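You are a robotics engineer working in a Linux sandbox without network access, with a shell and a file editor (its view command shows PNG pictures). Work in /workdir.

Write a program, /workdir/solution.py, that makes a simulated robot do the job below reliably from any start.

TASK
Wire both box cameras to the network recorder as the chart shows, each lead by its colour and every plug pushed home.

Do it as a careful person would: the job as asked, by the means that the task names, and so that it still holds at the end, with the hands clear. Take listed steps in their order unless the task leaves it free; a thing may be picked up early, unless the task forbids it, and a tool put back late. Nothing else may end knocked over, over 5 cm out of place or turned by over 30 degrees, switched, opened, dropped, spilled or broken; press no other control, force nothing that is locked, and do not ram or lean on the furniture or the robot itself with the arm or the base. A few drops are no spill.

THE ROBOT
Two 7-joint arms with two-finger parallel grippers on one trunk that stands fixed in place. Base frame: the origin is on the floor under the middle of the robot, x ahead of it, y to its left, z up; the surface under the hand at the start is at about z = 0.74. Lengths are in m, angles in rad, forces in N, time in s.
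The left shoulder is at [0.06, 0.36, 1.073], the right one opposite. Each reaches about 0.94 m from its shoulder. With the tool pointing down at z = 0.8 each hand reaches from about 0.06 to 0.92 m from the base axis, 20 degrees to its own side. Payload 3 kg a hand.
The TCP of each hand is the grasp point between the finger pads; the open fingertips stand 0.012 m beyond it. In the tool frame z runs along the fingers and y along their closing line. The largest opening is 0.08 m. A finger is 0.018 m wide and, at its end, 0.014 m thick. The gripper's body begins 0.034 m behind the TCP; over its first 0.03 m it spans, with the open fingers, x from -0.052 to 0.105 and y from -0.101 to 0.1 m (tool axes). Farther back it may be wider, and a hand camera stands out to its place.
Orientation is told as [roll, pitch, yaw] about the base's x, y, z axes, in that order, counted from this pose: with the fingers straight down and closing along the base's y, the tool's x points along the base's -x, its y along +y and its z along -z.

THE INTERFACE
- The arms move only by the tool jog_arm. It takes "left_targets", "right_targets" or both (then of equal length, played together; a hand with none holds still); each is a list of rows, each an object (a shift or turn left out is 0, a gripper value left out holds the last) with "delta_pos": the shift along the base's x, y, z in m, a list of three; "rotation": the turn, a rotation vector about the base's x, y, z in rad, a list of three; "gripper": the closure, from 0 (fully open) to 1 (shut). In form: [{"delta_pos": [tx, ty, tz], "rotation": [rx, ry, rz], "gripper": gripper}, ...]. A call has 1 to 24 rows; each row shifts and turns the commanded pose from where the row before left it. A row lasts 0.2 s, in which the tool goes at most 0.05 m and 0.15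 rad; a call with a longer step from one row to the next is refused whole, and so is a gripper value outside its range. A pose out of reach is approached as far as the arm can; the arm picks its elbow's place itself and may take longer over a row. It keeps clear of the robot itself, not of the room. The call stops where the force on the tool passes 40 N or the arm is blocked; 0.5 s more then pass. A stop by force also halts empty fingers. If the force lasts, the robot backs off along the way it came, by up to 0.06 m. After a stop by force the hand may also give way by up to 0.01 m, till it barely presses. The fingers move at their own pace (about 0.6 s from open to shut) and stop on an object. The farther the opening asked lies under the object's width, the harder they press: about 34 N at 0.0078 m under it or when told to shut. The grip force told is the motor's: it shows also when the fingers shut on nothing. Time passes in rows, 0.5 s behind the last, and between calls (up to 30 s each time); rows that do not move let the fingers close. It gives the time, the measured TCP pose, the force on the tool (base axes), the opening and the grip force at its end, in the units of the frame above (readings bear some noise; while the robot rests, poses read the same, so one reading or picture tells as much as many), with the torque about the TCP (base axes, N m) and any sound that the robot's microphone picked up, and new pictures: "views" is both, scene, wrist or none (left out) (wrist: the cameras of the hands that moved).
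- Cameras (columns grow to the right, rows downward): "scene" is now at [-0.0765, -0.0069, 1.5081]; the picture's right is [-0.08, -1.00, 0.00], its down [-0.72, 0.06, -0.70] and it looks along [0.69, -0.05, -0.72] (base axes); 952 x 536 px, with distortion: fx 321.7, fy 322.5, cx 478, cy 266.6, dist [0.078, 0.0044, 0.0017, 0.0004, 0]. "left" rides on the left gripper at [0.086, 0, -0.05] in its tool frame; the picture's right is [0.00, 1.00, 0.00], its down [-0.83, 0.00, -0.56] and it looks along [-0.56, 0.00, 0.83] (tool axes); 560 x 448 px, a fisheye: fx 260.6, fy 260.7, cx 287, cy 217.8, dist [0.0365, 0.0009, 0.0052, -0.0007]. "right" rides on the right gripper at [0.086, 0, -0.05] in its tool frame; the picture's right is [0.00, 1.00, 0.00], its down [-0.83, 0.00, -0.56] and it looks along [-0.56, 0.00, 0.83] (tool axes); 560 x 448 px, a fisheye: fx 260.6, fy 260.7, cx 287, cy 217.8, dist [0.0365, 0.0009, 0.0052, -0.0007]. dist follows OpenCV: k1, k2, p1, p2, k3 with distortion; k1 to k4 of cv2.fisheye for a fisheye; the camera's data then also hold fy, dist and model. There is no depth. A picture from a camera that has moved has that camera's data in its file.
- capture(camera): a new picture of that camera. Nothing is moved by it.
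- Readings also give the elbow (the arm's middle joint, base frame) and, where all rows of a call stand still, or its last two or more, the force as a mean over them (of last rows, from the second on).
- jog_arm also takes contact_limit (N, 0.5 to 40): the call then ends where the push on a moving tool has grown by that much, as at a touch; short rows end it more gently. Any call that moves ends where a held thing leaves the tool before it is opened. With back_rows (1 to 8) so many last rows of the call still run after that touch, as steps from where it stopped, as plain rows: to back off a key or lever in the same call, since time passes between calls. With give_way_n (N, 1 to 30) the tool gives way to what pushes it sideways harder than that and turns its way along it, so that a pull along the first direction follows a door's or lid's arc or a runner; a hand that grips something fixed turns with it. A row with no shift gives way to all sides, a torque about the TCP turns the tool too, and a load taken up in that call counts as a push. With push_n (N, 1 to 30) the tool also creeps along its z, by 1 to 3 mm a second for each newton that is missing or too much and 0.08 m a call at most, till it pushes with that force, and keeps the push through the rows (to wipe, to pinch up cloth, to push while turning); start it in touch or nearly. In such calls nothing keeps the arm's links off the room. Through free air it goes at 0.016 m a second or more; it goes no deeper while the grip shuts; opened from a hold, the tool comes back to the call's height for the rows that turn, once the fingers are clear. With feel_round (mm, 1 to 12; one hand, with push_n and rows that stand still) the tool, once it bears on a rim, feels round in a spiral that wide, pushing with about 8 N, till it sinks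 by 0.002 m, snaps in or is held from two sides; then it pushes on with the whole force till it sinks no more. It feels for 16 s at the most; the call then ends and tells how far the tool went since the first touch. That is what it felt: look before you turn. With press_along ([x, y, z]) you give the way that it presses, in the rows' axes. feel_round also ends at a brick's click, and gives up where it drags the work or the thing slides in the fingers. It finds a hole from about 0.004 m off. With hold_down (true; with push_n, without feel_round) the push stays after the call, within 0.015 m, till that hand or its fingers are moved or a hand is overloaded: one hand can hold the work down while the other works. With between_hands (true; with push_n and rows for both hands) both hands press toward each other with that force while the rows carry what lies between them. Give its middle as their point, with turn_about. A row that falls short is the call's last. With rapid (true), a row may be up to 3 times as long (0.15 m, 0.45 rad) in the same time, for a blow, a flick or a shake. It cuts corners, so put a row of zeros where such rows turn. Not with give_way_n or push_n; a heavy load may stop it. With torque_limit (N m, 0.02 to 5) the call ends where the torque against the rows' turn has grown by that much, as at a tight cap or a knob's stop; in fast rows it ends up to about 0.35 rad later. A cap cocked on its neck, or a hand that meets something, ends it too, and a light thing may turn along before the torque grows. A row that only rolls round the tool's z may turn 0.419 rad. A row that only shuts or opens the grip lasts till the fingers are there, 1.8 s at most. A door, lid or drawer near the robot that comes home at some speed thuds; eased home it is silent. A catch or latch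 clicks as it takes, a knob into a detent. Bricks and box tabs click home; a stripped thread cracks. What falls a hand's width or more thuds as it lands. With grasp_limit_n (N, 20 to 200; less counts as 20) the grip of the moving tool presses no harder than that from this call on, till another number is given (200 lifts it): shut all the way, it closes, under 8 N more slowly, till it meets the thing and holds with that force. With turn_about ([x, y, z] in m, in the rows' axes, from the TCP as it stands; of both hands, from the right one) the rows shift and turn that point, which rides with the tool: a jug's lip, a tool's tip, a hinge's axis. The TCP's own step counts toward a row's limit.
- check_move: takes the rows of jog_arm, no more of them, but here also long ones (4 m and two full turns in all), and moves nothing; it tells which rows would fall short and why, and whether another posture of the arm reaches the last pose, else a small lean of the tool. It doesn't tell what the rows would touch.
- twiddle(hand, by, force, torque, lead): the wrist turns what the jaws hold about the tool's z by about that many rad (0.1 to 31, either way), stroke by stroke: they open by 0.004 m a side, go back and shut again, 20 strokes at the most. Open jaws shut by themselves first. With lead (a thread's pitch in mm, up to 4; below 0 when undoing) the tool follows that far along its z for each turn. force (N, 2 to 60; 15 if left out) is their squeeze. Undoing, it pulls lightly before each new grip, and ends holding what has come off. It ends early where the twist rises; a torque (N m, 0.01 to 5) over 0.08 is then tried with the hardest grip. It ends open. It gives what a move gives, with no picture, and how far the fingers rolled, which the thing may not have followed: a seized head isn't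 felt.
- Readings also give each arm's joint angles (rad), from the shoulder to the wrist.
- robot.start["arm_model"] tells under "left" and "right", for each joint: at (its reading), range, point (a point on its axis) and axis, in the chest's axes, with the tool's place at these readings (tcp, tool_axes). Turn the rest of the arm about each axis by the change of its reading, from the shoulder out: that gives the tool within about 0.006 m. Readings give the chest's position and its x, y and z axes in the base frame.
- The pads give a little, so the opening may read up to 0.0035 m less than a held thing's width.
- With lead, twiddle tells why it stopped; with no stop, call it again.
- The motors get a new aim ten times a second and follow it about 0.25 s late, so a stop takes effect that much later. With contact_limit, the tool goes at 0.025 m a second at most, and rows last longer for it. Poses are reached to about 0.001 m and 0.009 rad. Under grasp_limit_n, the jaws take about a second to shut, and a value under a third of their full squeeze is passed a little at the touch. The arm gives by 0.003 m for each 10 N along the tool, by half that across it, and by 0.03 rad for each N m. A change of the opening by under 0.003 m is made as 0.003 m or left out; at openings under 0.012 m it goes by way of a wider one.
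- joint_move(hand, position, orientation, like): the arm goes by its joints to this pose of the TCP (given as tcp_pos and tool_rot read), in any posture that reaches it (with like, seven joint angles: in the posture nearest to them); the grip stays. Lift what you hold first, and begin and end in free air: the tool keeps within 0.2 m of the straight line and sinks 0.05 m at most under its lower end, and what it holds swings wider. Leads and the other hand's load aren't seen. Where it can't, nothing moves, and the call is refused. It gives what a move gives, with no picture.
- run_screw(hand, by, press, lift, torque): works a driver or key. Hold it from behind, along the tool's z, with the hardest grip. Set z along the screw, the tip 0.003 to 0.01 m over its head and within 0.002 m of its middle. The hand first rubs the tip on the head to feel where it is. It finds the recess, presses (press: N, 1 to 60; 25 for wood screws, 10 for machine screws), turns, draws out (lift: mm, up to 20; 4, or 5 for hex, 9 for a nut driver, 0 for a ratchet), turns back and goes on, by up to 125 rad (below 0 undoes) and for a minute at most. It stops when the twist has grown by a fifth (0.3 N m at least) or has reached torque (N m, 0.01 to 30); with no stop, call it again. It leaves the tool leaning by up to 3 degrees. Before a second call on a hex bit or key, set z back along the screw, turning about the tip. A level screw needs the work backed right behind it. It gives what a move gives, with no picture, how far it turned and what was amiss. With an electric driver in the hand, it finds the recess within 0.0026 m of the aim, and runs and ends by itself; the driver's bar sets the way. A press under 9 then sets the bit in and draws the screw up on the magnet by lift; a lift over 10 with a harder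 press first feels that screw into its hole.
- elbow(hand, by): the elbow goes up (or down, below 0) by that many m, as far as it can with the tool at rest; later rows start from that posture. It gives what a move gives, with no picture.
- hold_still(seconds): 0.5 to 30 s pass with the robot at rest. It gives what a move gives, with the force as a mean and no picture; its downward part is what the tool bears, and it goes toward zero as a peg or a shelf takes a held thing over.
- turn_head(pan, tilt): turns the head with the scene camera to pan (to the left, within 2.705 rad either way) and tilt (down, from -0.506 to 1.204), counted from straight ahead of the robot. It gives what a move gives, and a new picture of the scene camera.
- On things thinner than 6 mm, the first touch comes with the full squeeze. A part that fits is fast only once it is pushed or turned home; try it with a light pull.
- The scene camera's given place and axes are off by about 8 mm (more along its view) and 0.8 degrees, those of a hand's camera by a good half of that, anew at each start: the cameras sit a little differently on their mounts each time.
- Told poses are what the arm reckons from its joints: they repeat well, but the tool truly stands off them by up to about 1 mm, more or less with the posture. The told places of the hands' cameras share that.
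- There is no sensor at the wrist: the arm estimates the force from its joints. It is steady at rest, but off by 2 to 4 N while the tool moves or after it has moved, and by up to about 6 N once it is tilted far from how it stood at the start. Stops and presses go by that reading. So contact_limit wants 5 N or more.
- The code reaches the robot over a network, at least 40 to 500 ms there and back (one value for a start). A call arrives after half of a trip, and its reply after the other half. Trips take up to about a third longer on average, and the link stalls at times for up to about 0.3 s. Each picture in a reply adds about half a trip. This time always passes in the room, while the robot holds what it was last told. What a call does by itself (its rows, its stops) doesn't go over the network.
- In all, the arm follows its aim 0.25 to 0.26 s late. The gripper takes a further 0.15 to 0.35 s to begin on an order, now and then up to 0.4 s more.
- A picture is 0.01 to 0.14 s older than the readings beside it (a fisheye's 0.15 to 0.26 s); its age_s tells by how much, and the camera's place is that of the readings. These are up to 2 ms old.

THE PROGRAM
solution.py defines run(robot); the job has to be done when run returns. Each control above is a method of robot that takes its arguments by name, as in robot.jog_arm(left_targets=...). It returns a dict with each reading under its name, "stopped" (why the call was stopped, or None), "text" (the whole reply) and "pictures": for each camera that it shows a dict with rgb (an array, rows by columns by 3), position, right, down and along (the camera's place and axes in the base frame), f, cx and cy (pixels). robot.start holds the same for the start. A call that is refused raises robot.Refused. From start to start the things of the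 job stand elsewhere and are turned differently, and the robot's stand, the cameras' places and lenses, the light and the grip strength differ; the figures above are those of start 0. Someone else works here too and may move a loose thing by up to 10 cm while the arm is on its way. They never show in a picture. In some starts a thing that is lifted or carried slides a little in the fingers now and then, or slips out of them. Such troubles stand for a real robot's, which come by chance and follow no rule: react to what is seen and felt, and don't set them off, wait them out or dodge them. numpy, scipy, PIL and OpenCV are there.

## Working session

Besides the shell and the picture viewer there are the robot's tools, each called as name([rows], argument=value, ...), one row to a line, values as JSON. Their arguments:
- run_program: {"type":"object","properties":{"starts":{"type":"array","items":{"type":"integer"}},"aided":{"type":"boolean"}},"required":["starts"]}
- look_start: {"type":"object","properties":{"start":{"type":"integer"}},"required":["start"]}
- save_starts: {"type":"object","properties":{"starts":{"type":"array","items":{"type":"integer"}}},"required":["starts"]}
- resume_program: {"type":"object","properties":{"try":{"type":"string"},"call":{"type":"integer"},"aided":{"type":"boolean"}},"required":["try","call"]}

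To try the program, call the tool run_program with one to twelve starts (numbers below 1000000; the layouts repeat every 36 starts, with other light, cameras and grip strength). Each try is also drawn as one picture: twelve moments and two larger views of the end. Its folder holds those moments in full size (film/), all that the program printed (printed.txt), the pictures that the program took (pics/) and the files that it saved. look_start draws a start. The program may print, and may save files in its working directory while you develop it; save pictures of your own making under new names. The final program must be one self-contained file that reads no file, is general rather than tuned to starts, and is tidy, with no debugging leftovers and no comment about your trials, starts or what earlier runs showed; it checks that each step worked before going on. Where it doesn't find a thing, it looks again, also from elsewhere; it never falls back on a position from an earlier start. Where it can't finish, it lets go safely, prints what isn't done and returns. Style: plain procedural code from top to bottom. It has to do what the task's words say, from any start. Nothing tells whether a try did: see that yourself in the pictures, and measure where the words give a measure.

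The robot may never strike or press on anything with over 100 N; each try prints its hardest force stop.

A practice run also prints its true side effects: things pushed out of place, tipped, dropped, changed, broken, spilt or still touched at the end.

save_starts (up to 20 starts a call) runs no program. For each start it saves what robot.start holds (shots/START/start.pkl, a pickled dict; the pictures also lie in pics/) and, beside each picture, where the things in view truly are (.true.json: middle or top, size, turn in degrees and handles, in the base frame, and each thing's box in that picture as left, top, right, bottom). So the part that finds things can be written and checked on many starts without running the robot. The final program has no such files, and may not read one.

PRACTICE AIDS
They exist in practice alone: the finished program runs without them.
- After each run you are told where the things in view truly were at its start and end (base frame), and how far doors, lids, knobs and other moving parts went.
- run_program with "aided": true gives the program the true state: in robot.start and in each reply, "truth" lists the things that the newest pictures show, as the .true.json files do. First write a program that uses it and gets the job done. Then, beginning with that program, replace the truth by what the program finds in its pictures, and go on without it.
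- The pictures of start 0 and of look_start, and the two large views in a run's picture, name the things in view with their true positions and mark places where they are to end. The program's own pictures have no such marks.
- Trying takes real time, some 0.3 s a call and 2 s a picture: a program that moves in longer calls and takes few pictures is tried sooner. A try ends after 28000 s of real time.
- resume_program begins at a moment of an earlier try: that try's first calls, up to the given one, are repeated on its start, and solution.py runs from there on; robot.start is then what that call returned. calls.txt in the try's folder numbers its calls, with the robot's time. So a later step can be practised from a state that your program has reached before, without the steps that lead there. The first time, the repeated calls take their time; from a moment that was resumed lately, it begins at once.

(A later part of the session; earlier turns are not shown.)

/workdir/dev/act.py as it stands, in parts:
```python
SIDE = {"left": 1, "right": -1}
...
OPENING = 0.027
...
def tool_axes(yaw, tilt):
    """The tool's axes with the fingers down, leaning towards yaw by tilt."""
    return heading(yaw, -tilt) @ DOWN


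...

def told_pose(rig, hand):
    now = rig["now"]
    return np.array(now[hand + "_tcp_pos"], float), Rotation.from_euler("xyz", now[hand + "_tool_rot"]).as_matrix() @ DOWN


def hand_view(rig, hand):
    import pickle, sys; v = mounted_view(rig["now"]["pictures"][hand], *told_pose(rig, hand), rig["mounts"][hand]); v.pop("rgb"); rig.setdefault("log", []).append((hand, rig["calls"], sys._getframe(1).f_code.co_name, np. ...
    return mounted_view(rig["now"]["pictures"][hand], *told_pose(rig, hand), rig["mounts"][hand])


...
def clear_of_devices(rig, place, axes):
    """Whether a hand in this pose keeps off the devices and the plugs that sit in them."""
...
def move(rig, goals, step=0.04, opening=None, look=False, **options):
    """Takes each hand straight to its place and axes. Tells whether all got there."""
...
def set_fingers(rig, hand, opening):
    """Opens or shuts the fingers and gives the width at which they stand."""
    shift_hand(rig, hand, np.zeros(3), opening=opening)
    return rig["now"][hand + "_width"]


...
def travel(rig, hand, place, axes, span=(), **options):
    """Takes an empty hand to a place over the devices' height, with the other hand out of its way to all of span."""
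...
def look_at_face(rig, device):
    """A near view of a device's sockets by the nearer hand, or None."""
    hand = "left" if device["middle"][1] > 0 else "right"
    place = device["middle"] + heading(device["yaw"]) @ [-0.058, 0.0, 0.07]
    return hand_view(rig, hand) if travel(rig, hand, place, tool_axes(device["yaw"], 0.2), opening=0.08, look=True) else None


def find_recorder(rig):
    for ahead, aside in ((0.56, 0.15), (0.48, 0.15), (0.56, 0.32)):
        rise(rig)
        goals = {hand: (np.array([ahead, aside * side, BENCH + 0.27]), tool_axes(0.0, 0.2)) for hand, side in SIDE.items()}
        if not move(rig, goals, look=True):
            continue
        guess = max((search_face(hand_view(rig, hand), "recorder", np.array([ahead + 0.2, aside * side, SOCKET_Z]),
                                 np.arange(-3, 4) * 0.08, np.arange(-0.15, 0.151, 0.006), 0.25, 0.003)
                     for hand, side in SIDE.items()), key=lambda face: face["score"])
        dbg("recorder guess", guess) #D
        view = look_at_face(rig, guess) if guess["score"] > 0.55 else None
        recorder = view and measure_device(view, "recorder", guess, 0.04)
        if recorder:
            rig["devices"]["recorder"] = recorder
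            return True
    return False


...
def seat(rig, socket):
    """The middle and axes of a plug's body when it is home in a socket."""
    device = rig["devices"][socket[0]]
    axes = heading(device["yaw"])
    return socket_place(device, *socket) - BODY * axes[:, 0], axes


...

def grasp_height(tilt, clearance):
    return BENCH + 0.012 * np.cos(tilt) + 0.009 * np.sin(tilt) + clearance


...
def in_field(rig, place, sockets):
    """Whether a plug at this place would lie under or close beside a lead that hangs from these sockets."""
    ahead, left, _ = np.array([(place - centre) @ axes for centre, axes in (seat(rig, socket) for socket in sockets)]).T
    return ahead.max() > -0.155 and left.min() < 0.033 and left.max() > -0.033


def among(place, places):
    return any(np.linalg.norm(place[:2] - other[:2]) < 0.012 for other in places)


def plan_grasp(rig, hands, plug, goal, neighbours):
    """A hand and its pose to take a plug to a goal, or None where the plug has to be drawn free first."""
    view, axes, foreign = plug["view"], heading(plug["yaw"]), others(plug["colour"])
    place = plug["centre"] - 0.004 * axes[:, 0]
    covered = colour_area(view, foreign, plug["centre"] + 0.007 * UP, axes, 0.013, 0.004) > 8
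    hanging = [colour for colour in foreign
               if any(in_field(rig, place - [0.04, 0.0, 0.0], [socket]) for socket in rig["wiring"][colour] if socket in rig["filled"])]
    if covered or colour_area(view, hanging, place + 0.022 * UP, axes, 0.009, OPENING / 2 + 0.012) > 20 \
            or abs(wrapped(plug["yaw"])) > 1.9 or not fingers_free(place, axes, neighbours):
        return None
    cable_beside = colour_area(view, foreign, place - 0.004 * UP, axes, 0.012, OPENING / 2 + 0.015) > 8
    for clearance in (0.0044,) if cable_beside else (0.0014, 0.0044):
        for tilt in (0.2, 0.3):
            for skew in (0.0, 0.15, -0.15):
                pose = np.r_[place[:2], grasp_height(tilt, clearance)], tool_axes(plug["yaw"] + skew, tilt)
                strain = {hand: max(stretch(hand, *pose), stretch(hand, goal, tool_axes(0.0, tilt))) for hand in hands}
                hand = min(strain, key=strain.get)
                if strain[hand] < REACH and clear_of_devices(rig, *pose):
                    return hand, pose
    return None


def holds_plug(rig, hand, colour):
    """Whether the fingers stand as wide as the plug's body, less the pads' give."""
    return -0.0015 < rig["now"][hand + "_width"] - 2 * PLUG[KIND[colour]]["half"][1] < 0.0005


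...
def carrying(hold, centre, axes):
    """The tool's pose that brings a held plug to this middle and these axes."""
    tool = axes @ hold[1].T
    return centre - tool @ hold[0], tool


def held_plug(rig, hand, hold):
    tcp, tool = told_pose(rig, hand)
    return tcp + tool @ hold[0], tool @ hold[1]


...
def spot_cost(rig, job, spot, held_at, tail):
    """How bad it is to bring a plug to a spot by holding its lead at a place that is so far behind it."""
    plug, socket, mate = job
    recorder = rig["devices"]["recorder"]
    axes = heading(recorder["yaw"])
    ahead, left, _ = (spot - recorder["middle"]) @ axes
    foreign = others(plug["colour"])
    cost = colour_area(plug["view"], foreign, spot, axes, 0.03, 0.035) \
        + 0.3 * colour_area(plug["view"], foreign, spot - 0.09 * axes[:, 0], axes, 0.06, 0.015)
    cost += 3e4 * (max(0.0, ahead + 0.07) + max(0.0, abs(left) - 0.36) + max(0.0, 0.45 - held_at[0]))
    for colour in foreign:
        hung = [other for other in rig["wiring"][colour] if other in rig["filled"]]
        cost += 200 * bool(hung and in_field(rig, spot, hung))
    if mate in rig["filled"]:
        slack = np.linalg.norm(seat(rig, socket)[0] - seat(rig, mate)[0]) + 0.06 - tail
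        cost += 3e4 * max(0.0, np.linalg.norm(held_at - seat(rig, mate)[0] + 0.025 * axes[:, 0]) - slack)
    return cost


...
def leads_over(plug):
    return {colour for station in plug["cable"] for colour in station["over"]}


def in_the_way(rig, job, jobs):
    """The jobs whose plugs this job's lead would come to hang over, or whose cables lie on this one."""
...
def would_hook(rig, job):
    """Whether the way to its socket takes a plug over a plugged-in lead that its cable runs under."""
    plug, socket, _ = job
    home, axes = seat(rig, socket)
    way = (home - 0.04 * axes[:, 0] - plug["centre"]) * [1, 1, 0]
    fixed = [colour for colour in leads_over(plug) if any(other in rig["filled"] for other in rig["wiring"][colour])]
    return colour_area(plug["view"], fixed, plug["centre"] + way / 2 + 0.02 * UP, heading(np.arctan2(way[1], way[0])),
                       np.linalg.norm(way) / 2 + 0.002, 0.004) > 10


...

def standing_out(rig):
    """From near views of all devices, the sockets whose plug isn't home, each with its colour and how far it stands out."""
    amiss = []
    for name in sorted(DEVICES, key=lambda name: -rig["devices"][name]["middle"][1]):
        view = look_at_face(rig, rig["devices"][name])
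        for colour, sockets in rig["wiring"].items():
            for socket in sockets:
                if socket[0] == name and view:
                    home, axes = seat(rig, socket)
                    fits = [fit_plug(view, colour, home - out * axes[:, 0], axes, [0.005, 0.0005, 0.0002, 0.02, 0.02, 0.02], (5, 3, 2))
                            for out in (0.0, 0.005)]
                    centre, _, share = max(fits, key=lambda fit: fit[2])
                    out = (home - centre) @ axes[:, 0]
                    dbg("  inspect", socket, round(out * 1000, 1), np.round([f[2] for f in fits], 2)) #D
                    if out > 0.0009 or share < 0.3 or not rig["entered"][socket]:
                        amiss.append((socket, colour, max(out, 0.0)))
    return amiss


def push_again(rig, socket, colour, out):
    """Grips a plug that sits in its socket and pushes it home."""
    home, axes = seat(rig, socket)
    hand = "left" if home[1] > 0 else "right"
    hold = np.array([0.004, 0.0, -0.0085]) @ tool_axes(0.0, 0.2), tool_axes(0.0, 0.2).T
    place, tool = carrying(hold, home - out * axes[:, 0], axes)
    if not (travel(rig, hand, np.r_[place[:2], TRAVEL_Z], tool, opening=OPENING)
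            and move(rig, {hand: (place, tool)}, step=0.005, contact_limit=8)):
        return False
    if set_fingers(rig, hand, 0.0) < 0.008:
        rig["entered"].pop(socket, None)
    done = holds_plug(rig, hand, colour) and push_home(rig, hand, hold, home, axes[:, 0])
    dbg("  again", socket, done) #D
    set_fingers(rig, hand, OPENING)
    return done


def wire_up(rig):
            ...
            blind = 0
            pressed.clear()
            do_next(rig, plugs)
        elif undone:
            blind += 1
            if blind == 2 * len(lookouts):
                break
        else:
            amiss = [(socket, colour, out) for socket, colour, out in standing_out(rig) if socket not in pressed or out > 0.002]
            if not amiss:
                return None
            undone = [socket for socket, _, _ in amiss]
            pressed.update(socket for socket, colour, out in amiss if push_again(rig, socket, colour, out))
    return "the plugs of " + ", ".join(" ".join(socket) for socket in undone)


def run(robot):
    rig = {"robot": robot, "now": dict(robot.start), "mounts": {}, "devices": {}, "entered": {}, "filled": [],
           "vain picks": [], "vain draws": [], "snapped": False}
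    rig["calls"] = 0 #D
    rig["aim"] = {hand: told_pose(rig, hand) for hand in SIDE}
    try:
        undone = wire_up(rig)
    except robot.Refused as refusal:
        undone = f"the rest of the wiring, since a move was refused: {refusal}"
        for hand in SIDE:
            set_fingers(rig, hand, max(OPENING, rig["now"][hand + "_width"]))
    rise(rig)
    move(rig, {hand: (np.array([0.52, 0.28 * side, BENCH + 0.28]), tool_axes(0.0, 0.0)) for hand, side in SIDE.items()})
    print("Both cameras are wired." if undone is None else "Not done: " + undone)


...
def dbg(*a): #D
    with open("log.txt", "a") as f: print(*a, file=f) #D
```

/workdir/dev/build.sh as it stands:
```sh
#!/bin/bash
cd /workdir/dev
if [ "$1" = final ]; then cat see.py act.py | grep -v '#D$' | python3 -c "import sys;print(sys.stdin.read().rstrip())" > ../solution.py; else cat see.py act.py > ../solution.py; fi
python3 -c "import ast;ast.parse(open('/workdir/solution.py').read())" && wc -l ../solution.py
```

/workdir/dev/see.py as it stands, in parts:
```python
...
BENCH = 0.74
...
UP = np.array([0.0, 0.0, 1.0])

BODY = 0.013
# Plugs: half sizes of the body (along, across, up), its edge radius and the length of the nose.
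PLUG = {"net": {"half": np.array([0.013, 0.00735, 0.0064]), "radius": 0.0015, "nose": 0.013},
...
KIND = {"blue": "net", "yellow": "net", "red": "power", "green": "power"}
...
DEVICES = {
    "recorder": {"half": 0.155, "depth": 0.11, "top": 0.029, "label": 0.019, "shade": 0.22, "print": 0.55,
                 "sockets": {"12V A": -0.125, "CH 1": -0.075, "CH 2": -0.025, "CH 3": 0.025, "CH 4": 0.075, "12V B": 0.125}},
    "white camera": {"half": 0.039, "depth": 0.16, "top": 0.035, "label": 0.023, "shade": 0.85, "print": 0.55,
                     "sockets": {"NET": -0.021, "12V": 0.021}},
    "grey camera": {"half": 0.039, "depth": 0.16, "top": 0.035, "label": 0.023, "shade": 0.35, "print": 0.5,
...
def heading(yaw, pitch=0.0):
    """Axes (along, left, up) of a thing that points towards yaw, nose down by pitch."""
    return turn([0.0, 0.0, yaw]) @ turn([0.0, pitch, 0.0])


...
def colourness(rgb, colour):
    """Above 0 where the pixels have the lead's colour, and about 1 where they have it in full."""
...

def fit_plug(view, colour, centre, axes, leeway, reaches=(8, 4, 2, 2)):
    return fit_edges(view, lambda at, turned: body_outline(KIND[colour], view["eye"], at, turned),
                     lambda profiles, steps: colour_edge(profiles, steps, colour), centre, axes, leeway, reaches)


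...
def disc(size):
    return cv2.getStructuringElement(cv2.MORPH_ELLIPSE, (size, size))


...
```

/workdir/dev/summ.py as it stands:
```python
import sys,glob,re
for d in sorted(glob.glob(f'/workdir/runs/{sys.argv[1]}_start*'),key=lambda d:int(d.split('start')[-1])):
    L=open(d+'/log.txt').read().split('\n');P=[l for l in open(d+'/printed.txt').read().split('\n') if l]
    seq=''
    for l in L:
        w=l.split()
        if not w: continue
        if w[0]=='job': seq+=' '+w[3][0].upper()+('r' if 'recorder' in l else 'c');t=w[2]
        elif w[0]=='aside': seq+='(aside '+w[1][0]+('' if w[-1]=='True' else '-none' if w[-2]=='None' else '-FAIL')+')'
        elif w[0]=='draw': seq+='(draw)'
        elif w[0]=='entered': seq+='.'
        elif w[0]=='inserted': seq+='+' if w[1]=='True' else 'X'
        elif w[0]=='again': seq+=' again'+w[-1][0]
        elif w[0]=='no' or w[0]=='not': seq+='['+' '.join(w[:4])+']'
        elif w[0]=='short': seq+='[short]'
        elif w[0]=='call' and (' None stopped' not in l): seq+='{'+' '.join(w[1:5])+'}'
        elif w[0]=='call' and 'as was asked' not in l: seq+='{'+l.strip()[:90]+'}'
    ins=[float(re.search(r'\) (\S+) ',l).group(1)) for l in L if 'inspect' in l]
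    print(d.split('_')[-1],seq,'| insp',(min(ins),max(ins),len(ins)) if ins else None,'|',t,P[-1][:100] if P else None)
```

run_program(starts=[44,45,46,47,48,49], aided=true)

```text
start 44: the program ran to its end; ended at 584 s after 321 calls; force stops 0; side effects: none; picture: runs/021_start44/film.png
truly, at the start (base frame, m): blue network lead middle [0.54, 0.214, 0.742]; blue network plug middle [0.692, 0.331, 0.746], turned -101.0 degrees; blue network plug middle [0.638, 0.051, 0.746], turned -101.0 degrees; red power lead middle [0.543, 0.16, 0.743]; red power plug middle [0.618, 0.243, 0.746], turned -86.0 degrees; red power plug middle [0.629, 0.088, 0.746], turned -86.0 degrees; yellow network lead middle [0.599, -0.204, 0.742]; yellow network plug middle [0.754, -0.316, 0.746], turned -78.0 degrees; yellow network plug middle [0.693, -0.038, 0.746], turned -78.0 degrees; green power lead middle [0.61, -0.21, 0.743]; green power plug middle [0.702, -0.273, 0.746], turned -80.0 degrees; green power plug middle [0.676, -0.12, 0.746], turned -80.0 degrees; sensor block middle [0.588, -0.469, 0.75], turned -98.0 degrees; sensor cradle middle [0.678, -0.469, 0.749], turned -80.0 degrees
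truly, at the end (base frame, m): blue network lead middle [0.652, 0.16, 0.754]; blue network plug middle [0.767, 0.332, 0.78], turned -90.0 degrees; blue network plug middle [0.767, -0.014, 0.78], turned -90.0 degrees; red power lead middle [0.685, 0.212, 0.768]; red power plug middle [0.765, 0.29, 0.78], turned -90.0 degrees; red power plug middle [0.765, 0.136, 0.78], turned -90.0 degrees; yellow network lead middle [0.665, -0.112, 0.755]; yellow network plug middle [0.766, -0.31, 0.78], turned -90.0 degrees; yellow network plug middle [0.767, 0.086, 0.78], turned -90.0 degrees; green power lead middle [0.685, -0.19, 0.768]; green power plug middle [0.765, -0.268, 0.78], turned -90.0 degrees; green power plug middle [0.765, -0.114, 0.78], turned -91.0 degrees; sensor block middle [0.588, -0.469, 0.75], turned -98.0 degrees; sensor cradle middle [0.678, -0.469, 0.749], turned -80.0 degrees; camera board middle [0.778, -0.474, 0.756], turned -90.0 degrees; dome base middle [0.64, -0.598, 0.756], turned -65.0 degrees
Both cameras are wired.

start 45: the program ran to its end; ended at 548 s after 299 calls; force stops 0; side effects: none; picture: runs/021_start45/film.png
truly, at the start (base frame, m): blue network lead middle [0.601, 0.19, 0.742]; blue network plug middle [0.725, 0.335, 0.746], turned -89.0 degrees; blue network plug middle [0.731, 0.05, 0.746], turned -89.0 degrees; red power lead middle [0.605, 0.174, 0.743]; red power plug middle [0.682, 0.256, 0.746], turned -87.0 degrees; red power plug middle [0.689, 0.101, 0.746], turned -87.0 degrees; yellow network lead middle [0.572, -0.153, 0.742]; yellow network plug middle [0.686, -0.307, 0.746], turned -100.0 degrees; yellow network plug middle [0.715, -0.024, 0.746], turned -93.0 degrees; green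 power lead middle [0.551, -0.175, 0.745]; green power plug middle [0.64, -0.236, 0.746], turned -79.0 degrees; green power plug middle [0.622, -0.09, 0.746], turned -82.0 degrees; sensor block middle [0.588, -0.469, 0.75], turned -98.0 degrees; sensor cradle middle [0.678, -0.469, 0.749], turned -80.0 degrees; camera board middle [0.778, -0.474, 0.756], turned -90.0 degrees
truly, at the end (base frame, m): blue network lead middle [0.652, 0.16, 0.754]; blue network plug middle [0.766, 0.332, 0.78], turned -90.0 degrees; blue network plug middle [0.766, -0.014, 0.78], turned -90.0 degrees; red power lead middle [0.685, 0.213, 0.769]; red power plug middle [0.765, 0.29, 0.78], turned -90.0 degrees; red power plug middle [0.765, 0.136, 0.78], turned -90.0 degrees; yellow network lead middle [0.665, -0.112, 0.755]; yellow network plug middle [0.767, -0.31, 0.78], turned -90.0 degrees; yellow network plug middle [0.766, 0.086, 0.78], turned -90.0 degrees; green power lead middle [0.685, -0.191, 0.772]; green power plug middle [0.765, -0.268, 0.781], turned -90.0 degrees; green power plug middle [0.765, -0.114, 0.781], turned -90.0 degrees; sensor block middle [0.588, -0.469, 0.75], turned -98.0 degrees; sensor cradle middle [0.678, -0.469, 0.749], turned -80.0 degrees; camera board middle [0.778, -0.474, 0.756], turned -90.0 degrees; dome base middle [0.64, -0.598, 0.756], turned -65.0 degrees
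Both cameras are wired.

start 46: the program ran to its end; ended at 581 s after 310 calls; force stops 0; side effects: none; picture: runs/021_start46/film.png
truly, at the start (base frame, m): blue network lead middle [0.554, 0.127, 0.742]; blue network plug middle [0.688, 0.263, 0.746], turned -93.0 degrees; blue network plug middle [0.674, -0.022, 0.746], turned -93.0 degrees; red power lead middle [0.552, 0.114, 0.743]; red power plug middle [0.615, 0.207, 0.746], turned -78.0 degrees; red power plug middle [0.648, 0.055, 0.746], turned -78.0 degrees; yellow network lead middle [0.575, -0.228, 0.742]; yellow network plug middle [0.672, -0.393, 0.746], turned -101.0 degrees; yellow network plug middle [0.727, -0.113, 0.746], turned -101.0 degrees; green power lead middle [0.566, -0.099, 0.744]; green power plug middle [0.612, -0.193, 0.747], turned -108.0 degrees; green power plug middle [0.672, -0.067, 0.746], turned -115.0 degrees
truly, at the end (base frame, m): blue network lead middle [0.652, 0.11, 0.754]; blue network plug middle [0.767, 0.282, 0.78], turned -90.0 degrees; blue network plug middle [0.766, -0.064, 0.78], turned -90.0 degrees; red power lead middle [0.685, 0.163, 0.769]; red power plug middle [0.765, 0.24, 0.78], turned -90.0 degrees; red power plug middle [0.765, 0.086, 0.78], turned -90.0 degrees; yellow network lead middle [0.665, -0.162, 0.755]; yellow network plug middle [0.767, -0.36, 0.78], turned -90.0 degrees; yellow network plug middle [0.766, 0.036, 0.78], turned -90.0 degrees; green power lead middle [0.685, -0.239, 0.771]; green power plug middle [0.764, -0.318, 0.781], turned -90.0 degrees; green power plug middle [0.765, -0.164, 0.78], turned -90.0 degrees; sensor block middle [0.588, -0.519, 0.75], turned -98.0 degrees; sensor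 cradle middle [0.678, -0.519, 0.749], turned -80.0 degrees; camera board middle [0.778, -0.524, 0.756], turned -90.0 degrees
Both cameras are wired.

start 47: the program ran to its end; ended at 542 s after 335 calls; force stops 0; side effects: none; picture: runs/021_start47/film.png
truly, at the start (base frame, m): blue network lead middle [0.5, 0.167, 0.742]; blue network plug middle [0.632, 0.305, 0.746], turned -92.0 degrees; blue network plug middle [0.621, 0.02, 0.746], turned -92.0 degrees; red power lead middle [0.567, 0.134, 0.743]; red power plug middle [0.618, 0.234, 0.746], turned -71.0 degrees; red power plug middle [0.669, 0.087, 0.746], turned -71.0 degrees; yellow network lead middle [0.526, -0.163, 0.742]; yellow network plug middle [0.633, -0.321, 0.746], turned -98.0 degrees; yellow network plug middle [0.67, -0.038, 0.746], turned -98.0 degrees; green power lead middle [0.632, -0.227, 0.743]; green power plug middle [0.735, -0.271, 0.746], turned -69.0 degrees; green power plug middle [0.68, -0.126, 0.746], turned -69.0 degrees
truly, at the end (base frame, m): blue network lead middle [0.652, 0.16, 0.753]; blue network plug middle [0.766, 0.332, 0.78], turned -90.0 degrees; blue network plug middle [0.767, -0.013, 0.78], turned -90.0 degrees; red power lead middle [0.685, 0.213, 0.769]; red power plug middle [0.765, 0.29, 0.78], turned -90.0 degrees; red power plug middle [0.765, 0.136, 0.78], turned -90.0 degrees; yellow network lead middle [0.664, -0.115, 0.755]; yellow network plug middle [0.767, -0.309, 0.78], turned -90.0 degrees; yellow network plug middle [0.766, 0.086, 0.78], turned -90.0 degrees; green power lead middle [0.685, -0.191, 0.769]; green power plug middle [0.765, -0.268, 0.78], turned -89.0 degrees; green power plug middle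 [0.765, -0.114, 0.78], turned -90.0 degrees; sensor block middle [0.588, -0.469, 0.75], turned -98.0 degrees; sensor cradle middle [0.678, -0.469, 0.749], turned -80.0 degrees; camera board middle [0.778, -0.474, 0.756], turned -90.0 degrees; dome base middle [0.64, -0.598, 0.756], turned -65.0 degrees
Both cameras are wired.

start 48: the program ran to its end; ended at 722 s after 318 calls; force stops 0; side effects: none; picture: runs/021_start48/film.png
truly, at the start (base frame, m): blue network lead middle [0.511, 0.268, 0.742]; blue network plug middle [0.585, 0.43, 0.746], turned -70.0 degrees; blue network plug middle [0.682, 0.162, 0.746], turned -70.0 degrees; red power lead middle [0.585, 0.317, 0.743]; red power plug middle [0.686, 0.365, 0.746], turned -108.0 degrees; red power plug middle [0.637, 0.218, 0.746], turned -108.0 degrees; yellow network lead middle [0.521, -0.016, 0.743]; yellow network plug middle [0.605, -0.188, 0.746], turned -109.0 degrees; yellow network plug middle [0.7, 0.081, 0.746], turned -110.0 degrees; green power lead middle [0.536, 0.008, 0.743]; green power plug middle [0.644, -0.022, 0.746], turned -61.0 degrees; green power plug middle [0.57, 0.114, 0.746], turned -61.0 degrees; sensor cradle middle [0.678, -0.369, 0.749], turned -80.0 degrees; camera board middle [0.778, -0.374, 0.756], turned -90.0 degrees; sensor block middle [0.588, -0.369, 0.75], turned -98.0 degrees
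truly, at the end (base frame, m): blue network lead middle [0.654, 0.271, 0.754]; blue network plug middle [0.766, 0.432, 0.78], turned -90.0 degrees; blue network plug middle [0.766, 0.086, 0.78], turned -90.0 degrees; red power lead middle [0.685, 0.313, 0.769]; red power plug middle [0.765, 0.39, 0.78], turned -90.0 degrees; red power plug middle [0.764, 0.236, 0.78], turned -90.0 degrees; yellow network lead middle [0.657, -0.016, 0.757]; yellow network plug middle [0.767, -0.209, 0.78], turned -90.0 degrees; yellow network plug middle [0.766, 0.186, 0.78], turned -90.0 degrees; green power lead middle [0.685, -0.09, 0.768]; green power plug middle [0.765, -0.168, 0.78], turned -90.0 degrees; green power plug middle [0.765, -0.014, 0.78], turned -90.0 degrees; sensor block middle [0.588, -0.369, 0.75], turned -98.0 degrees; sensor cradle middle [0.678, -0.369, 0.749], turned -80.0 degrees; dome base middle [0.64, -0.498, 0.756], turned -65.0 degrees; camera board middle [0.778, -0.374, 0.756], turned -90.0 degrees
Both cameras are wired.

start 49: the program ran to its end; ended at 460 s after 282 calls; force stops 0; side effects: none; picture: runs/021_start49/film.png
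truly, at the start (base frame, m): blue network lead middle [0.596, 0.188, 0.742]; blue network plug middle [0.724, 0.33, 0.746], turned -90.0 degrees; blue network plug middle [0.724, 0.045, 0.746], turned -90.0 degrees; red power lead middle [0.591, 0.168, 0.743]; red power plug middle [0.683, 0.23, 0.746], turned -101.0 degrees; red power plug middle [0.656, 0.077, 0.746], turned -99.0 degrees; yellow network lead middle [0.52, -0.222, 0.742]; yellow network plug middle [0.681, -0.324, 0.746], turned -74.0 degrees; yellow network plug middle [0.602, -0.05, 0.746], turned -74.0 degrees; green power lead middle [0.608, -0.144, 0.743]; green power plug middle [0.695, -0.214, 0.746], turned -85.0 degrees; green power plug middle [0.682, -0.06, 0.746], turned -85.0 degrees; sensor block middle [0.588, -0.469, 0.75], turned -98.0 degrees; sensor cradle middle [0.678, -0.469, 0.749], turned -80.0 degrees
truly, at the end (base frame, m): blue network lead middle [0.652, 0.161, 0.753]; blue network plug middle [0.766, 0.332, 0.78], turned -90.0 degrees; blue network plug middle [0.767, -0.013, 0.78], turned -90.0 degrees; red power lead middle [0.685, 0.213, 0.769]; red power plug middle [0.765, 0.29, 0.78], turned -90.0 degrees; red power plug middle [0.765, 0.136, 0.78], turned -90.0 degrees; yellow network lead middle [0.664, -0.112, 0.755]; yellow network plug middle [0.767, -0.309, 0.78], turned -90.0 degrees; yellow network plug middle [0.766, 0.086, 0.78], turned -90.0 degrees; green power lead middle [0.685, -0.19, 0.771]; green power plug middle [0.765, -0.268, 0.781], turned -90.0 degrees; green power plug middle [0.765, -0.114, 0.78], turned -90.0 degrees; sensor block middle [0.588, -0.469, 0.75], turned -98.0 degrees; sensor cradle middle [0.678, -0.469, 0.749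], turned -80.0 degrees; camera board middle [0.778, -0.474, 0.756], turned -90.0 degrees; dome base middle [0.64, -0.598, 0.756], turned -65.0 degrees
Both cameras are wired.
```

```bash
cd /workdir/dev; ./build.sh; python3 summ.py 021 | cut -c1-420; grep -h "    grasp" ../runs/021_*/log.txt | awk '{print $(NF-1)}' | sort | uniq -c | tr '\n' ' '
```

```text
1103 ../solution.py
start44  GrX GcX Gc.+ Gr.+ Rr(draw) RcX RrX Rc.+ Rr.+ Yc(draw) YcX Yc.+ BcX Bc.+ Br(aside y) BrX Br.+ YrX Yr.+ | insp (-1.6, -0.1, 8) | 531.9 Both cameras are wired.
start45  RrX Rr.+ RcX Rc.+ GrX GcX Gc.+ Gr.+ BcX Bc.+ YcX Yc.+ Br(aside y) BrX Br.+ YrX Yr.+ | insp (-0.9, -0.0, 8) | 499.3 Both cameras are wired.
start46  GrX Gr(draw) Gr.+ GcX Gc.+ Rr(aside b) RrX RcX Rr.+ Rc.+ YcX Yc.+ BcX Bc.+ BrX Br.+ YrX Yr.+ | insp (-1.2, 0.2, 8) | 534.0 Both cameras are wired.
start47  GrX Gr.+ GcX Gc.+ Rr(aside b) RrX RcX Rr.+ Rc.+ YcX Yc.+ BcX Bc.+ Br(aside y) BrX Br.+ YrX YrX Yr.+ | insp (-2.0, 0.1, 8) | 491.2 Both cameras are wired.
start48  RrX Rr.+ RcX Rc.+ GrX Gr(draw) GcX Gc.+ Gr.+ BcX Bc.+ YcX Yc.+ BrX Br.+ Yr(draw) Yr(draw) YrX Yr.+ | insp (-1.1, -0.1, 8) | 655.0 Both cameras are wired.
start49  RrX Rr.+ RcX Rc.+ GrX GcX Gr.+ Gc.+ BcX Bc.+ BrX Br.+ YcX Yc.+ YrX Yr.+ | insp (-1.2, -0.2, 8) | 414.4 Both cameras are wired.
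      5 0.0119      14 0.012       3 0.0121      15 0.0122      11 0.0123       1 0.0139       3 0.014      14 0.0141      20 0.0142      15 0.0143       1 0.0144 
```

```bash
cd /workdir/dev; python3 - <<'E'
s=open('act.py').read()
old=s[s.index('def standing_out'):s.index('def push_again')]
new='''def stands_out(rig, view, socket, colour):
    """How far a socket's plug stands out in a near view, or None where it doesn't show."""
    home, axes = seat(rig, socket)
    leeway = [0.005, 0.0005, 0.0002, 0.02, 0.02, 0.02]
    fits = [fit_plug(view, colour, home - out * axes[:, 0], axes, leeway, (5, 3, 2)) for out in (0.0, 0.005)]
    centre, _, share = max(fits, key=lambda fit: fit[2])
    dbg("  inspect", socket, round((home - centre) @ axes[:, 0] * 1000, 1), np.round([f[2] for f in fits], 2)) #D
    return max(0.0, (home - centre) @ axes[:, 0]) if share > 0.3 else None


def inspect(rig):
    """The plugs that weren't both heard to snap in and seen to be home: socket, colour and how far they stand out."""
    doubtful = []
    for name in sorted(DEVICES, key=lambda name: -rig["devices"][name]["middle"][1]):
        view = look_at_face(rig, rig["devices"][name])
        for colour, sockets in rig["wiring"].items():
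            for socket in sockets:
                if socket[0] == name:
                    out = view and stands_out(rig, view, socket, colour)
                    if out is None or out > 0.0009 or not rig["entered"].get(socket):
                        doubtful.append((socket, colour, out or 0.0))
    return doubtful


'''
s=s.replace(old,new)
s=s.replace("in standing_out(rig) if","in inspect(rig) if")
s=s.replace('''            set_fingers(rig, hand, max(OPENING, rig["now"][hand + "_width"]))
''','''            if rig["now"][hand + "_width"] < OPENING:
                set_fingers(rig, hand, OPENING)
''')
old=s[s.index('    rig = {"robot": robot'):s.index('    rig["calls"] = 0')]
new='''    rig = {"robot": robot,
           "now": dict(robot.start),  # the newest readings
           "mounts": {},  # per hand, its camera's place and axes on the tool
           "devices": {},  # per device, the middle and yaw of its row of sockets
           "entered": {},  # the sockets that a plug was pushed into, and whether it snapped in
           "filled": [],  # those of them in which the newest survey showed the plug
           "vain picks": [],  # places at which a plug couldn't be gripped
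           "vain draws": [],  # places at which a cable couldn't be drawn
           "snapped": False}
'''
s=s.replace(old,new)
open('act.py','w').write(s)
s=open('see.py').read()
s='''"""Wires both box cameras to the network recorder.

The hand cameras measure the devices and read the chart. Then, plug by plug, the robot surveys the bench, clears what
lies in the way, grips the plug, lines it up with its socket and pushes it home. At the end it inspects every plug.
"""
'''+s
s=s.replace('''BODY = 0.013
# Plugs: half sizes''','''# How far the middle of a plug's body lies before the device's face when it is home.
BODY = 0.013
# Plugs: half sizes''')
open('see.py','w').write(s)
E
./build.sh final; awk 'length>124{print FILENAME": "FNR": "length": "$0}' ../solution.py | cut -c14-
```

```text
1082 ../solution.py
y: 26: 125:                  "sockets": {"12V A": -0.125, "CH 1": -0.075, "CH 2": -0.025, "CH 3": 0.025, "CH 4": 0.075, "12V B": 0.125}},
y: 34: 134: CHART = {"white camera": (-0.167, 0.037, 0.9, 0.83), "recorder": (0.0, 0.0915, 0.25, 0.55), "grey camera": (0.167, 0.037, 0.45, 0.83)}
y: 354: 128:     grid = plane(np.r_[around[:2], height], np.array([0.0, 1.0, 0.0]), np.array([1.0, 0.0, 0.0]), half_width, half_depth, 0.001)
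y: 358: 145:     mask = cv2.morphologyEx(mask, cv2.MORPH_CLOSE, disc(3)) | (cv2.morphologyEx(mask, cv2.MORPH_CLOSE, disc(13)) & cv2.dilate(crossing, disc(5)))
y: 400: 131:         scores = np.clip(np.maximum(colourness(rgb, colour), np.minimum(crossed, -0.1)), -0.5, 1).mean(1) - 0.6 * (yaws - yaw) ** 2
y: 458: 125:         hit = (ahead > -0.004) & (ahead < size["depth"]) & (np.abs(left) < size["half"] + 0.004) & (up < size["top"] + 0.003)
y: 478: 131:         reply = rig["robot"].jog_arm(**{hand + "_targets": rows[hand][first:first + 24] for hand in goals}, views=views, **options)
y: 556: 125:     return hand_view(rig, hand) if travel(rig, hand, place, tool_axes(device["yaw"], 0.2), opening=0.08, look=True) else None
y: 614: 137:     goals = {hand: (bench_place(rig, 0.09 + further, side * (0.18 + wider), 0.22), tool_axes(yaw, -0.12)) for hand, side in SIDE.items()}
y: 669: 136:                if any(in_field(rig, place - [0.04, 0.0, 0.0], [socket]) for socket in rig["wiring"][colour] if socket in rig["filled"])]
y: 784: 135:         if not (move(rig, {hand: carrying(hold, before - 0.013 * UP, axes)}, step=0.015, look=True) and holds_plug(rig, hand, colour)):
y: 857: 135:                 clutter = sum(colour_area(plug["view"], others(plug["colour"]), station["place"] + up * UP, heading(yaw), 0.014, 0.026)
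y: 859: 127:                 cost = clutter + 2 * index + 60 * abs(skew) + 150 * (index < crossed) + 300 * among(place, rig["vain draws"]) \
y: 879: 127:         swept = sum(colour_area(plug["view"], others(plug["colour"]), np.r_[(place + end)[:2] / 2, BENCH + up], heading(angle),
y: 881: 125:         return spot_cost(rig, job, np.r_[lands[:2], BENCH + 0.004], end, tail) + 2 * swept + 500 * length + 30 * abs(angle) \
y: 884: 131:     angle, length = min(((angle, length) for angle in np.arange(-7, 8) * 0.25 for length in np.arange(0.04, 0.17, 0.02)), key=cost)
y: 905: 128:         free = sorted((socket for socket in sockets if socket not in rig["filled"]), key=lambda socket: seat(rig, socket)[0][1])
y: 923: 132:         lies_on = any(np.linalg.norm(station["place"] - crossing) < 0.01 for station in other[0]["cable"] for crossing in crossings)
y: 942: 130:     drag = sum(abs(np.linalg.norm(other["centre"] - seat(rig, socket)[0]) - 0.15) + 0.1 * in_field(rig, other["centre"], [socket])
y: 944: 130:     return rig["tries"][socket] // 4, KIND[plug["colour"]] == "net", len(in_the_way(rig, job, jobs)) + len(leads_over(plug)), drag
```

```bash
cd /workdir/dev; python3 - <<'E'
def rep(f, pairs):
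    s=open(f).read()
    for a,b in pairs:
        assert s.count(a)==1,(a,s.count(a))
        s=s.replace(a,b)
    open(f,'w').write(s)
rep('see.py',[
('''"CH 2": -0.025, "CH 3": 0.025, "CH 4"''','''"CH 2": -0.025,
                             "CH 3": 0.025, "CH 4"'''),
('''0.9, 0.83), "recorder": (0.0, 0.0915, 0.25, 0.55), "grey''','''0.9, 0.83),
         "recorder": (0.0, 0.0915, 0.25, 0.55),
         "grey'''),
('''np.array([1.0, 0.0, 0.0]), half_width, half_depth, 0.001)''','''np.array([1.0, 0.0, 0.0]),
                 half_width, half_depth, 0.001)'''),
('''    mask = cv2.morphologyEx(mask, cv2.MORPH_CLOSE, disc(3)) | (cv2.morphologyEx(mask, cv2.MORPH_CLOSE, disc(13)) & cv2.dilate(crossing, disc(5)))
''','''    bridged = cv2.morphologyEx(mask, cv2.MORPH_CLOSE, disc(13)) & cv2.dilate(crossing, disc(5))
    mask = cv2.morphologyEx(mask, cv2.MORPH_CLOSE, disc(3)) | bridged
'''),
('''        scores = np.clip(np.maximum(colourness(rgb, colour), np.minimum(crossed, -0.1)), -0.5, 1).mean(1) - 0.6 * (yaws - yaw) ** 2
''','''        shown = np.clip(np.maximum(colourness(rgb, colour), np.minimum(crossed, -0.1)), -0.5, 1)
        scores = shown.mean(1) - 0.6 * (yaws - yaw) ** 2
'''),
('''def fit_plug(view, colour, centre, axes, leeway, reaches=(8, 4, 2, 2)):
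''','''def fit_plug(view, colour, centre, axes, leeway, reaches=(8, 4, 2, 2)):
    """A plug's middle and axes near a guess, and the share of its outline that shows."""
'''),
])
rep('act.py',[
('''(np.abs(left) < size["half"] + 0.004) & (up < size["top"] + 0.003)''','''(np.abs(left) < size["half"] + 0.004) \\
            & (up < size["top"] + 0.003)'''),
('''        reply = rig["robot"].jog_arm(**{hand + "_targets": rows[hand][first:first + 24] for hand in goals}, views=views, **options)
''','''        targets = {hand + "_targets": rows[hand][first:first + 24] for hand in goals}
        reply = rig["robot"].jog_arm(**targets, views=views, **options)
'''),
('''    return hand_view(rig, hand) if travel(rig, hand, place, tool_axes(device["yaw"], 0.2), opening=0.08, look=True) else None
''','''    arrived = travel(rig, hand, place, tool_axes(device["yaw"], 0.2), opening=0.08, look=True)
    return hand_view(rig, hand) if arrived else None
'''),
('''tool_axes(yaw, -0.12)) for hand, side in SIDE.items()}''','''tool_axes(yaw, -0.12))
             for hand, side in SIDE.items()}'''),
('''    hanging = [colour for colour in foreign
               if any(in_field(rig, place - [0.04, 0.0, 0.0], [socket]) for socket in rig["wiring"][colour] if socket in rig["filled"])]
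''','''    hanging = [colour for colour in foreign
               if any(in_field(rig, place - [0.04, 0.0, 0.0], [socket]) for socket in plugged_ends(rig, colour))]
'''),
('''def among(place, places):''','''def plugged_ends(rig, colour):
    return [socket for socket in rig["wiring"][colour] if socket in rig["filled"]]


def among(place, places):'''),
('''        hung = [other for other in rig["wiring"][colour] if other in rig["filled"]]
''','''        hung = plugged_ends(rig, colour)
'''),
('''if any(other in rig["filled"] for other in rig["wiring"][colour])]''','''if plugged_ends(rig, colour)]'''),
('''        if not (move(rig, {hand: carrying(hold, before - 0.013 * UP, axes)}, step=0.015, look=True) and holds_plug(rig, hand, colour)):
''','''        arrived = move(rig, {hand: carrying(hold, before - 0.013 * UP, axes)}, step=0.015, look=True)
        if not (arrived and holds_plug(rig, hand, colour)):
'''),
('''station["place"] + up * UP, heading(yaw), 0.014, 0.026)
                              for up in (0.0, 0.022))
                cost = clutter + 2 * index + 60 * abs(skew) + 150 * (index < crossed) + 300 * among(place, rig["vain draws"]) \\
''','''station["place"] + up * UP,
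                                          heading(yaw), 0.014, 0.026) for up in (0.0, 0.022))
                cost = clutter + 2 * index + 60 * abs(skew) + 150 * (index < crossed) \\
                    + 300 * among(place, rig["vain draws"]) \\
'''),
('''BENCH + up], heading(angle),
                                length / 2 + 0.01, 0.018) for up in (0.004, 0.026))
        return spot_cost(rig, job, np.r_[lands[:2], BENCH + 0.004], end, tail) + 2 * swept + 500 * length + 30 * abs(angle) \\
            + 300 * (np.linalg.norm(lands - plug["centre"]) < 0.03) + 1e4 * (not clear_of_devices(rig, end, end_axes))

    angle, length = min(((angle, length) for angle in np.arange(-7, 8) * 0.25 for length in np.arange(0.04, 0.17, 0.02)), key=cost)
''','''BENCH + up],
                                heading(angle), length / 2 + 0.01, 0.018) for up in (0.004, 0.026))
        return spot_cost(rig, job, np.r_[lands[:2], BENCH + 0.004], end, tail) + 2 * swept + 500 * length \\
            + 30 * abs(angle) + 300 * (np.linalg.norm(lands - plug["centre"]) < 0.03) \\
            + 1e4 * (not clear_of_devices(rig, end, end_axes))

    ways = [(angle, length) for angle in np.arange(-7, 8) * 0.25 for length in np.arange(0.04, 0.17, 0.02)]
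    angle, length = min(ways, key=cost)
'''),
('''if socket not in rig["filled"]), key=lambda socket''','''if socket not in rig["filled"]),
                      key=lambda socket'''),
('''< 0.01 for station in other[0]["cable"] for crossing''','''< 0.01
                      for station in other[0]["cable"] for crossing'''),
('''- 0.15) + 0.1 * in_field(rig, other["centre"], [socket])
''','''- 0.15)
               + 0.1 * in_field(rig, other["centre"], [socket])
'''),
('''    return rig["tries"][socket] // 4, KIND[plug["colour"]] == "net", len(in_the_way(rig, job, jobs)) + len(leads_over(plug)), drag
''','''    hindrances = len(in_the_way(rig, job, jobs)) + len(leads_over(plug))
    return rig["tries"][socket] // 4, KIND[plug["colour"]] == "net", hindrances, drag
'''),
('''    plug, socket, mate = job
    drag''','''    plug, socket, _ = job
    drag'''),
('''def find_recorder(rig):
''','''def find_recorder(rig):
    """Looks for the recorder from afar with both hands, then measures it from near by."""
'''),
('''def grasp_height(tilt, clearance):
''','''def grasp_height(tilt, clearance):
    """The tool's height at which the fingertips stand this far over the bench."""
'''),
('''def held_plug(rig, hand, hold):
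''','''def held_plug(rig, hand, hold):
    """The middle and axes of a held plug in the base frame."""
'''),
('''def told_pose(rig, hand):
''','''def told_pose(rig, hand):
    """A tool's place and axes by the newest readings."""
'''),
])
E
./build.sh final; awk 'length>124{print FNR": "length}' ../solution.py; grep -n 'dbg\|truth\|calls\|pickle\|open(' ../solution.py
cat > lint.py <<'E'
import ast,builtins,symtable
src=open('/workdir/solution.py').read();t=ast.parse(src)
top={n.name for n in t.body if isinstance(n,ast.FunctionDef)}|{x.id for n in t.body if isinstance(n,ast.Assign) for x in n.targets}|{(a.asname or a.name) for n in t.body if isinstance(n,(ast.Import,ast.ImportFrom)) for a in n.names}
loads={n.id for n in ast.walk(t) if isinstance(n,ast.Name) and isinstance(n.ctx,ast.Load)}
print('unused top',top-loads)
for f in t.body:
    if isinstance(f,ast.FunctionDef):
        st={n.id for n in ast.walk(f) if isinstance(n,ast.Name) and isinstance(n.ctx,ast.Store)}|{a.arg for n in ast.walk(f) if isinstance(n,ast.arguments) for a in n.args+([n.kwarg] if n.kwarg else [])}|{n.name for n in ast.walk(f) if isinstance(n,(ast.FunctionDef,ast.ExceptHandler)) and n is not f}
        ld={n.id for n in ast.walk(f) if isinstance(n,ast.Name) and isinstance(n.ctx,ast.Load)}
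        if st-ld-{'_'}: print(f.name,'unused',st-ld-{'_'})
        if ld-st-top-set(dir(builtins)): print(f.name,'undefined',ld-st-top-set(dir(builtins)))
        if st&top: print(f.name,'shadows',st&top)
E
python3 lint.py; sed -n '405,432p;1020,1110p' ../solution.py
```

```text
1109 ../solution.py
unused top {'run'}
move shadows {'grip'}
        crossed = np.max([colourness(rgb, other) for other in others(colour)], 0)
        shown = np.clip(np.maximum(colourness(rgb, colour), np.minimum(crossed, -0.1)), -0.5, 1)
        scores = shown.mean(1) - 0.6 * (yaws - yaw) ** 2
        if scores.max() < -0.3:
            break
        yaw = yaws[np.argmax(scores)]
        axes = heading(yaw)
        rgb = sample(view, plane(place - 0.0025 * axes[:, 0], axes[:, 1], axes[:, 0], 0.002, 0.002, 0.0005))
        own = colourness(rgb, colour).max(1)
        over = [other for other in others(colour) if np.any((own < 0) & (colourness(rgb, other)[:, 4] > 0.1))]
        place = place - 0.005 * axes[:, 0]
        stations.append({"place": place, "yaw": yaw, "over": over})
        if own.min() > 0:
            last_shown = len(stations)
    return stations[:last_shown]


SIDE = {"left": 1, "right": -1}
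SHOULDER = np.array([0.06, 0.36, 1.073])
REACH = 0.79
DOWN = np.diag([-1.0, 1.0, -1.0])
TRAVEL_Z = SOCKET_Z + 0.055
CARRY_Z = SOCKET_Z + 0.02
OPENING = 0.027

# The hand as boxes in the tool frame: fingers, body, the block on its front, camera.
HAND = np.vstack([np.stack(np.meshgrid(*np.linspace(low, high, 12).T), -1).reshape(-1, 3) for low, high in (
    ([-0.011, -0.034, -0.034], [0.011, 0.034, 0.012]), ([-0.020, -0.101, -0.100], [0.020, 0.101, -0.034]),
    home, axes = seat(rig, socket)
    leeway = [0.005, 0.0005, 0.0002, 0.02, 0.02, 0.02]
    fits = [fit_plug(view, colour, home - out * axes[:, 0], axes, leeway, (5, 3, 2)) for out in (0.0, 0.005)]
    centre, _, share = max(fits, key=lambda fit: fit[2])
    return max(0.0, (home - centre) @ axes[:, 0]) if share > 0.3 else None


def inspect(rig):
    """The plugs that weren't both heard to snap in and seen to be home: socket, colour and how far they stand out."""
    doubtful = []
    for name in sorted(DEVICES, key=lambda name: -rig["devices"][name]["middle"][1]):
        view = look_at_face(rig, rig["devices"][name])
        for colour, sockets in rig["wiring"].items():
            for socket in sockets:
                if socket[0] == name:
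                    out = view and stands_out(rig, view, socket, colour)
                    if out is None or out > 0.0009 or not rig["entered"].get(socket):
                        doubtful.append((socket, colour, out or 0.0))
    return doubtful


def push_again(rig, socket, colour, out):
    """Grips a plug that sits in its socket and pushes it home."""
    home, axes = seat(rig, socket)
    hand = "left" if home[1] > 0 else "right"
    hold = np.array([0.004, 0.0, -0.0085]) @ tool_axes(0.0, 0.2), tool_axes(0.0, 0.2).T
    place, tool = carrying(hold, home - out * axes[:, 0], axes)
    if not (travel(rig, hand, np.r_[place[:2], TRAVEL_Z], tool, opening=OPENING)
            and move(rig, {hand: (place, tool)}, step=0.005, contact_limit=8)):
        return False
    if set_fingers(rig, hand, 0.0) < 0.008:
        rig["entered"].pop(socket, None)
    done = holds_plug(rig, hand, colour) and push_home(rig, hand, hold, home, axes[:, 0])
    set_fingers(rig, hand, OPENING)
    return done


def wire_up(rig):
    """Does the job and gives what is left undone."""
    if not measure_mounts(rig):
        return "all leads: the hand cameras didn't see the fingers"
    if not (find_recorder(rig) and find_cameras(rig)):
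        return "all leads: not all three devices were found"
    if not find_wiring(rig):
        return "all leads: the chart couldn't be read"
    sockets = [socket for pair in rig["wiring"].values() for socket in pair]
    rig["tries"], rig["moved"] = dict.fromkeys(sockets, 0), dict.fromkeys(sockets, 0)
    lookouts = [(0.0, 0.0), (0.12, 0.0), (0.03, 0.14), (-0.04, -0.04)]
    undone, pressed, blind = sockets, set(), 0
    for _ in range(45):
        rig["filled"], plugs = survey(rig, *lookouts[blind % len(lookouts)]) or (rig["filled"], [])
        undone = [socket for socket in sockets if socket not in rig["filled"]]
        if plugs:
            blind = 0
            pressed.clear()
            do_next(rig, plugs)
        elif undone:
            blind += 1
            if blind == 2 * len(lookouts):
                break
        else:
            amiss = [(socket, colour, out) for socket, colour, out in inspect(rig) if socket not in pressed or out > 0.002]
            if not amiss:
                return None
            undone = [socket for socket, _, _ in amiss]
            pressed.update(socket for socket, colour, out in amiss if push_again(rig, socket, colour, out))
    return "the plugs of " + ", ".join(" ".join(socket) for socket in undone)


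def run(robot):
    rig = {"robot": robot,
           "now": dict(robot.start),  # the newest readings
           "mounts": {},  # per hand, its camera's place and axes on the tool
           "devices": {},  # per device, the middle and yaw of its row of sockets
           "entered": {},  # the sockets that a plug was pushed into, and whether it snapped in
           "filled": [],  # those of them in which the newest survey showed the plug
           "vain picks": [],  # places at which a plug couldn't be gripped
           "vain draws": [],  # places at which a cable couldn't be drawn
           "snapped": False}
    rig["aim"] = {hand: told_pose(rig, hand) for hand in SIDE}
    try:
        undone = wire_up(rig)
    except robot.Refused as refusal:
        undone = f"the rest of the wiring, since a move was refused: {refusal}"
        for hand in SIDE:
            if rig["now"][hand + "_width"] < OPENING:
                set_fingers(rig, hand, OPENING)
    rise(rig)
    move(rig, {hand: (np.array([0.52, 0.28 * side, BENCH + 0.28]), tool_axes(0.0, 0.0)) for hand, side in SIDE.items()})
    print("Both cameras are wired." if undone is None else "Not done: " + undone)
```

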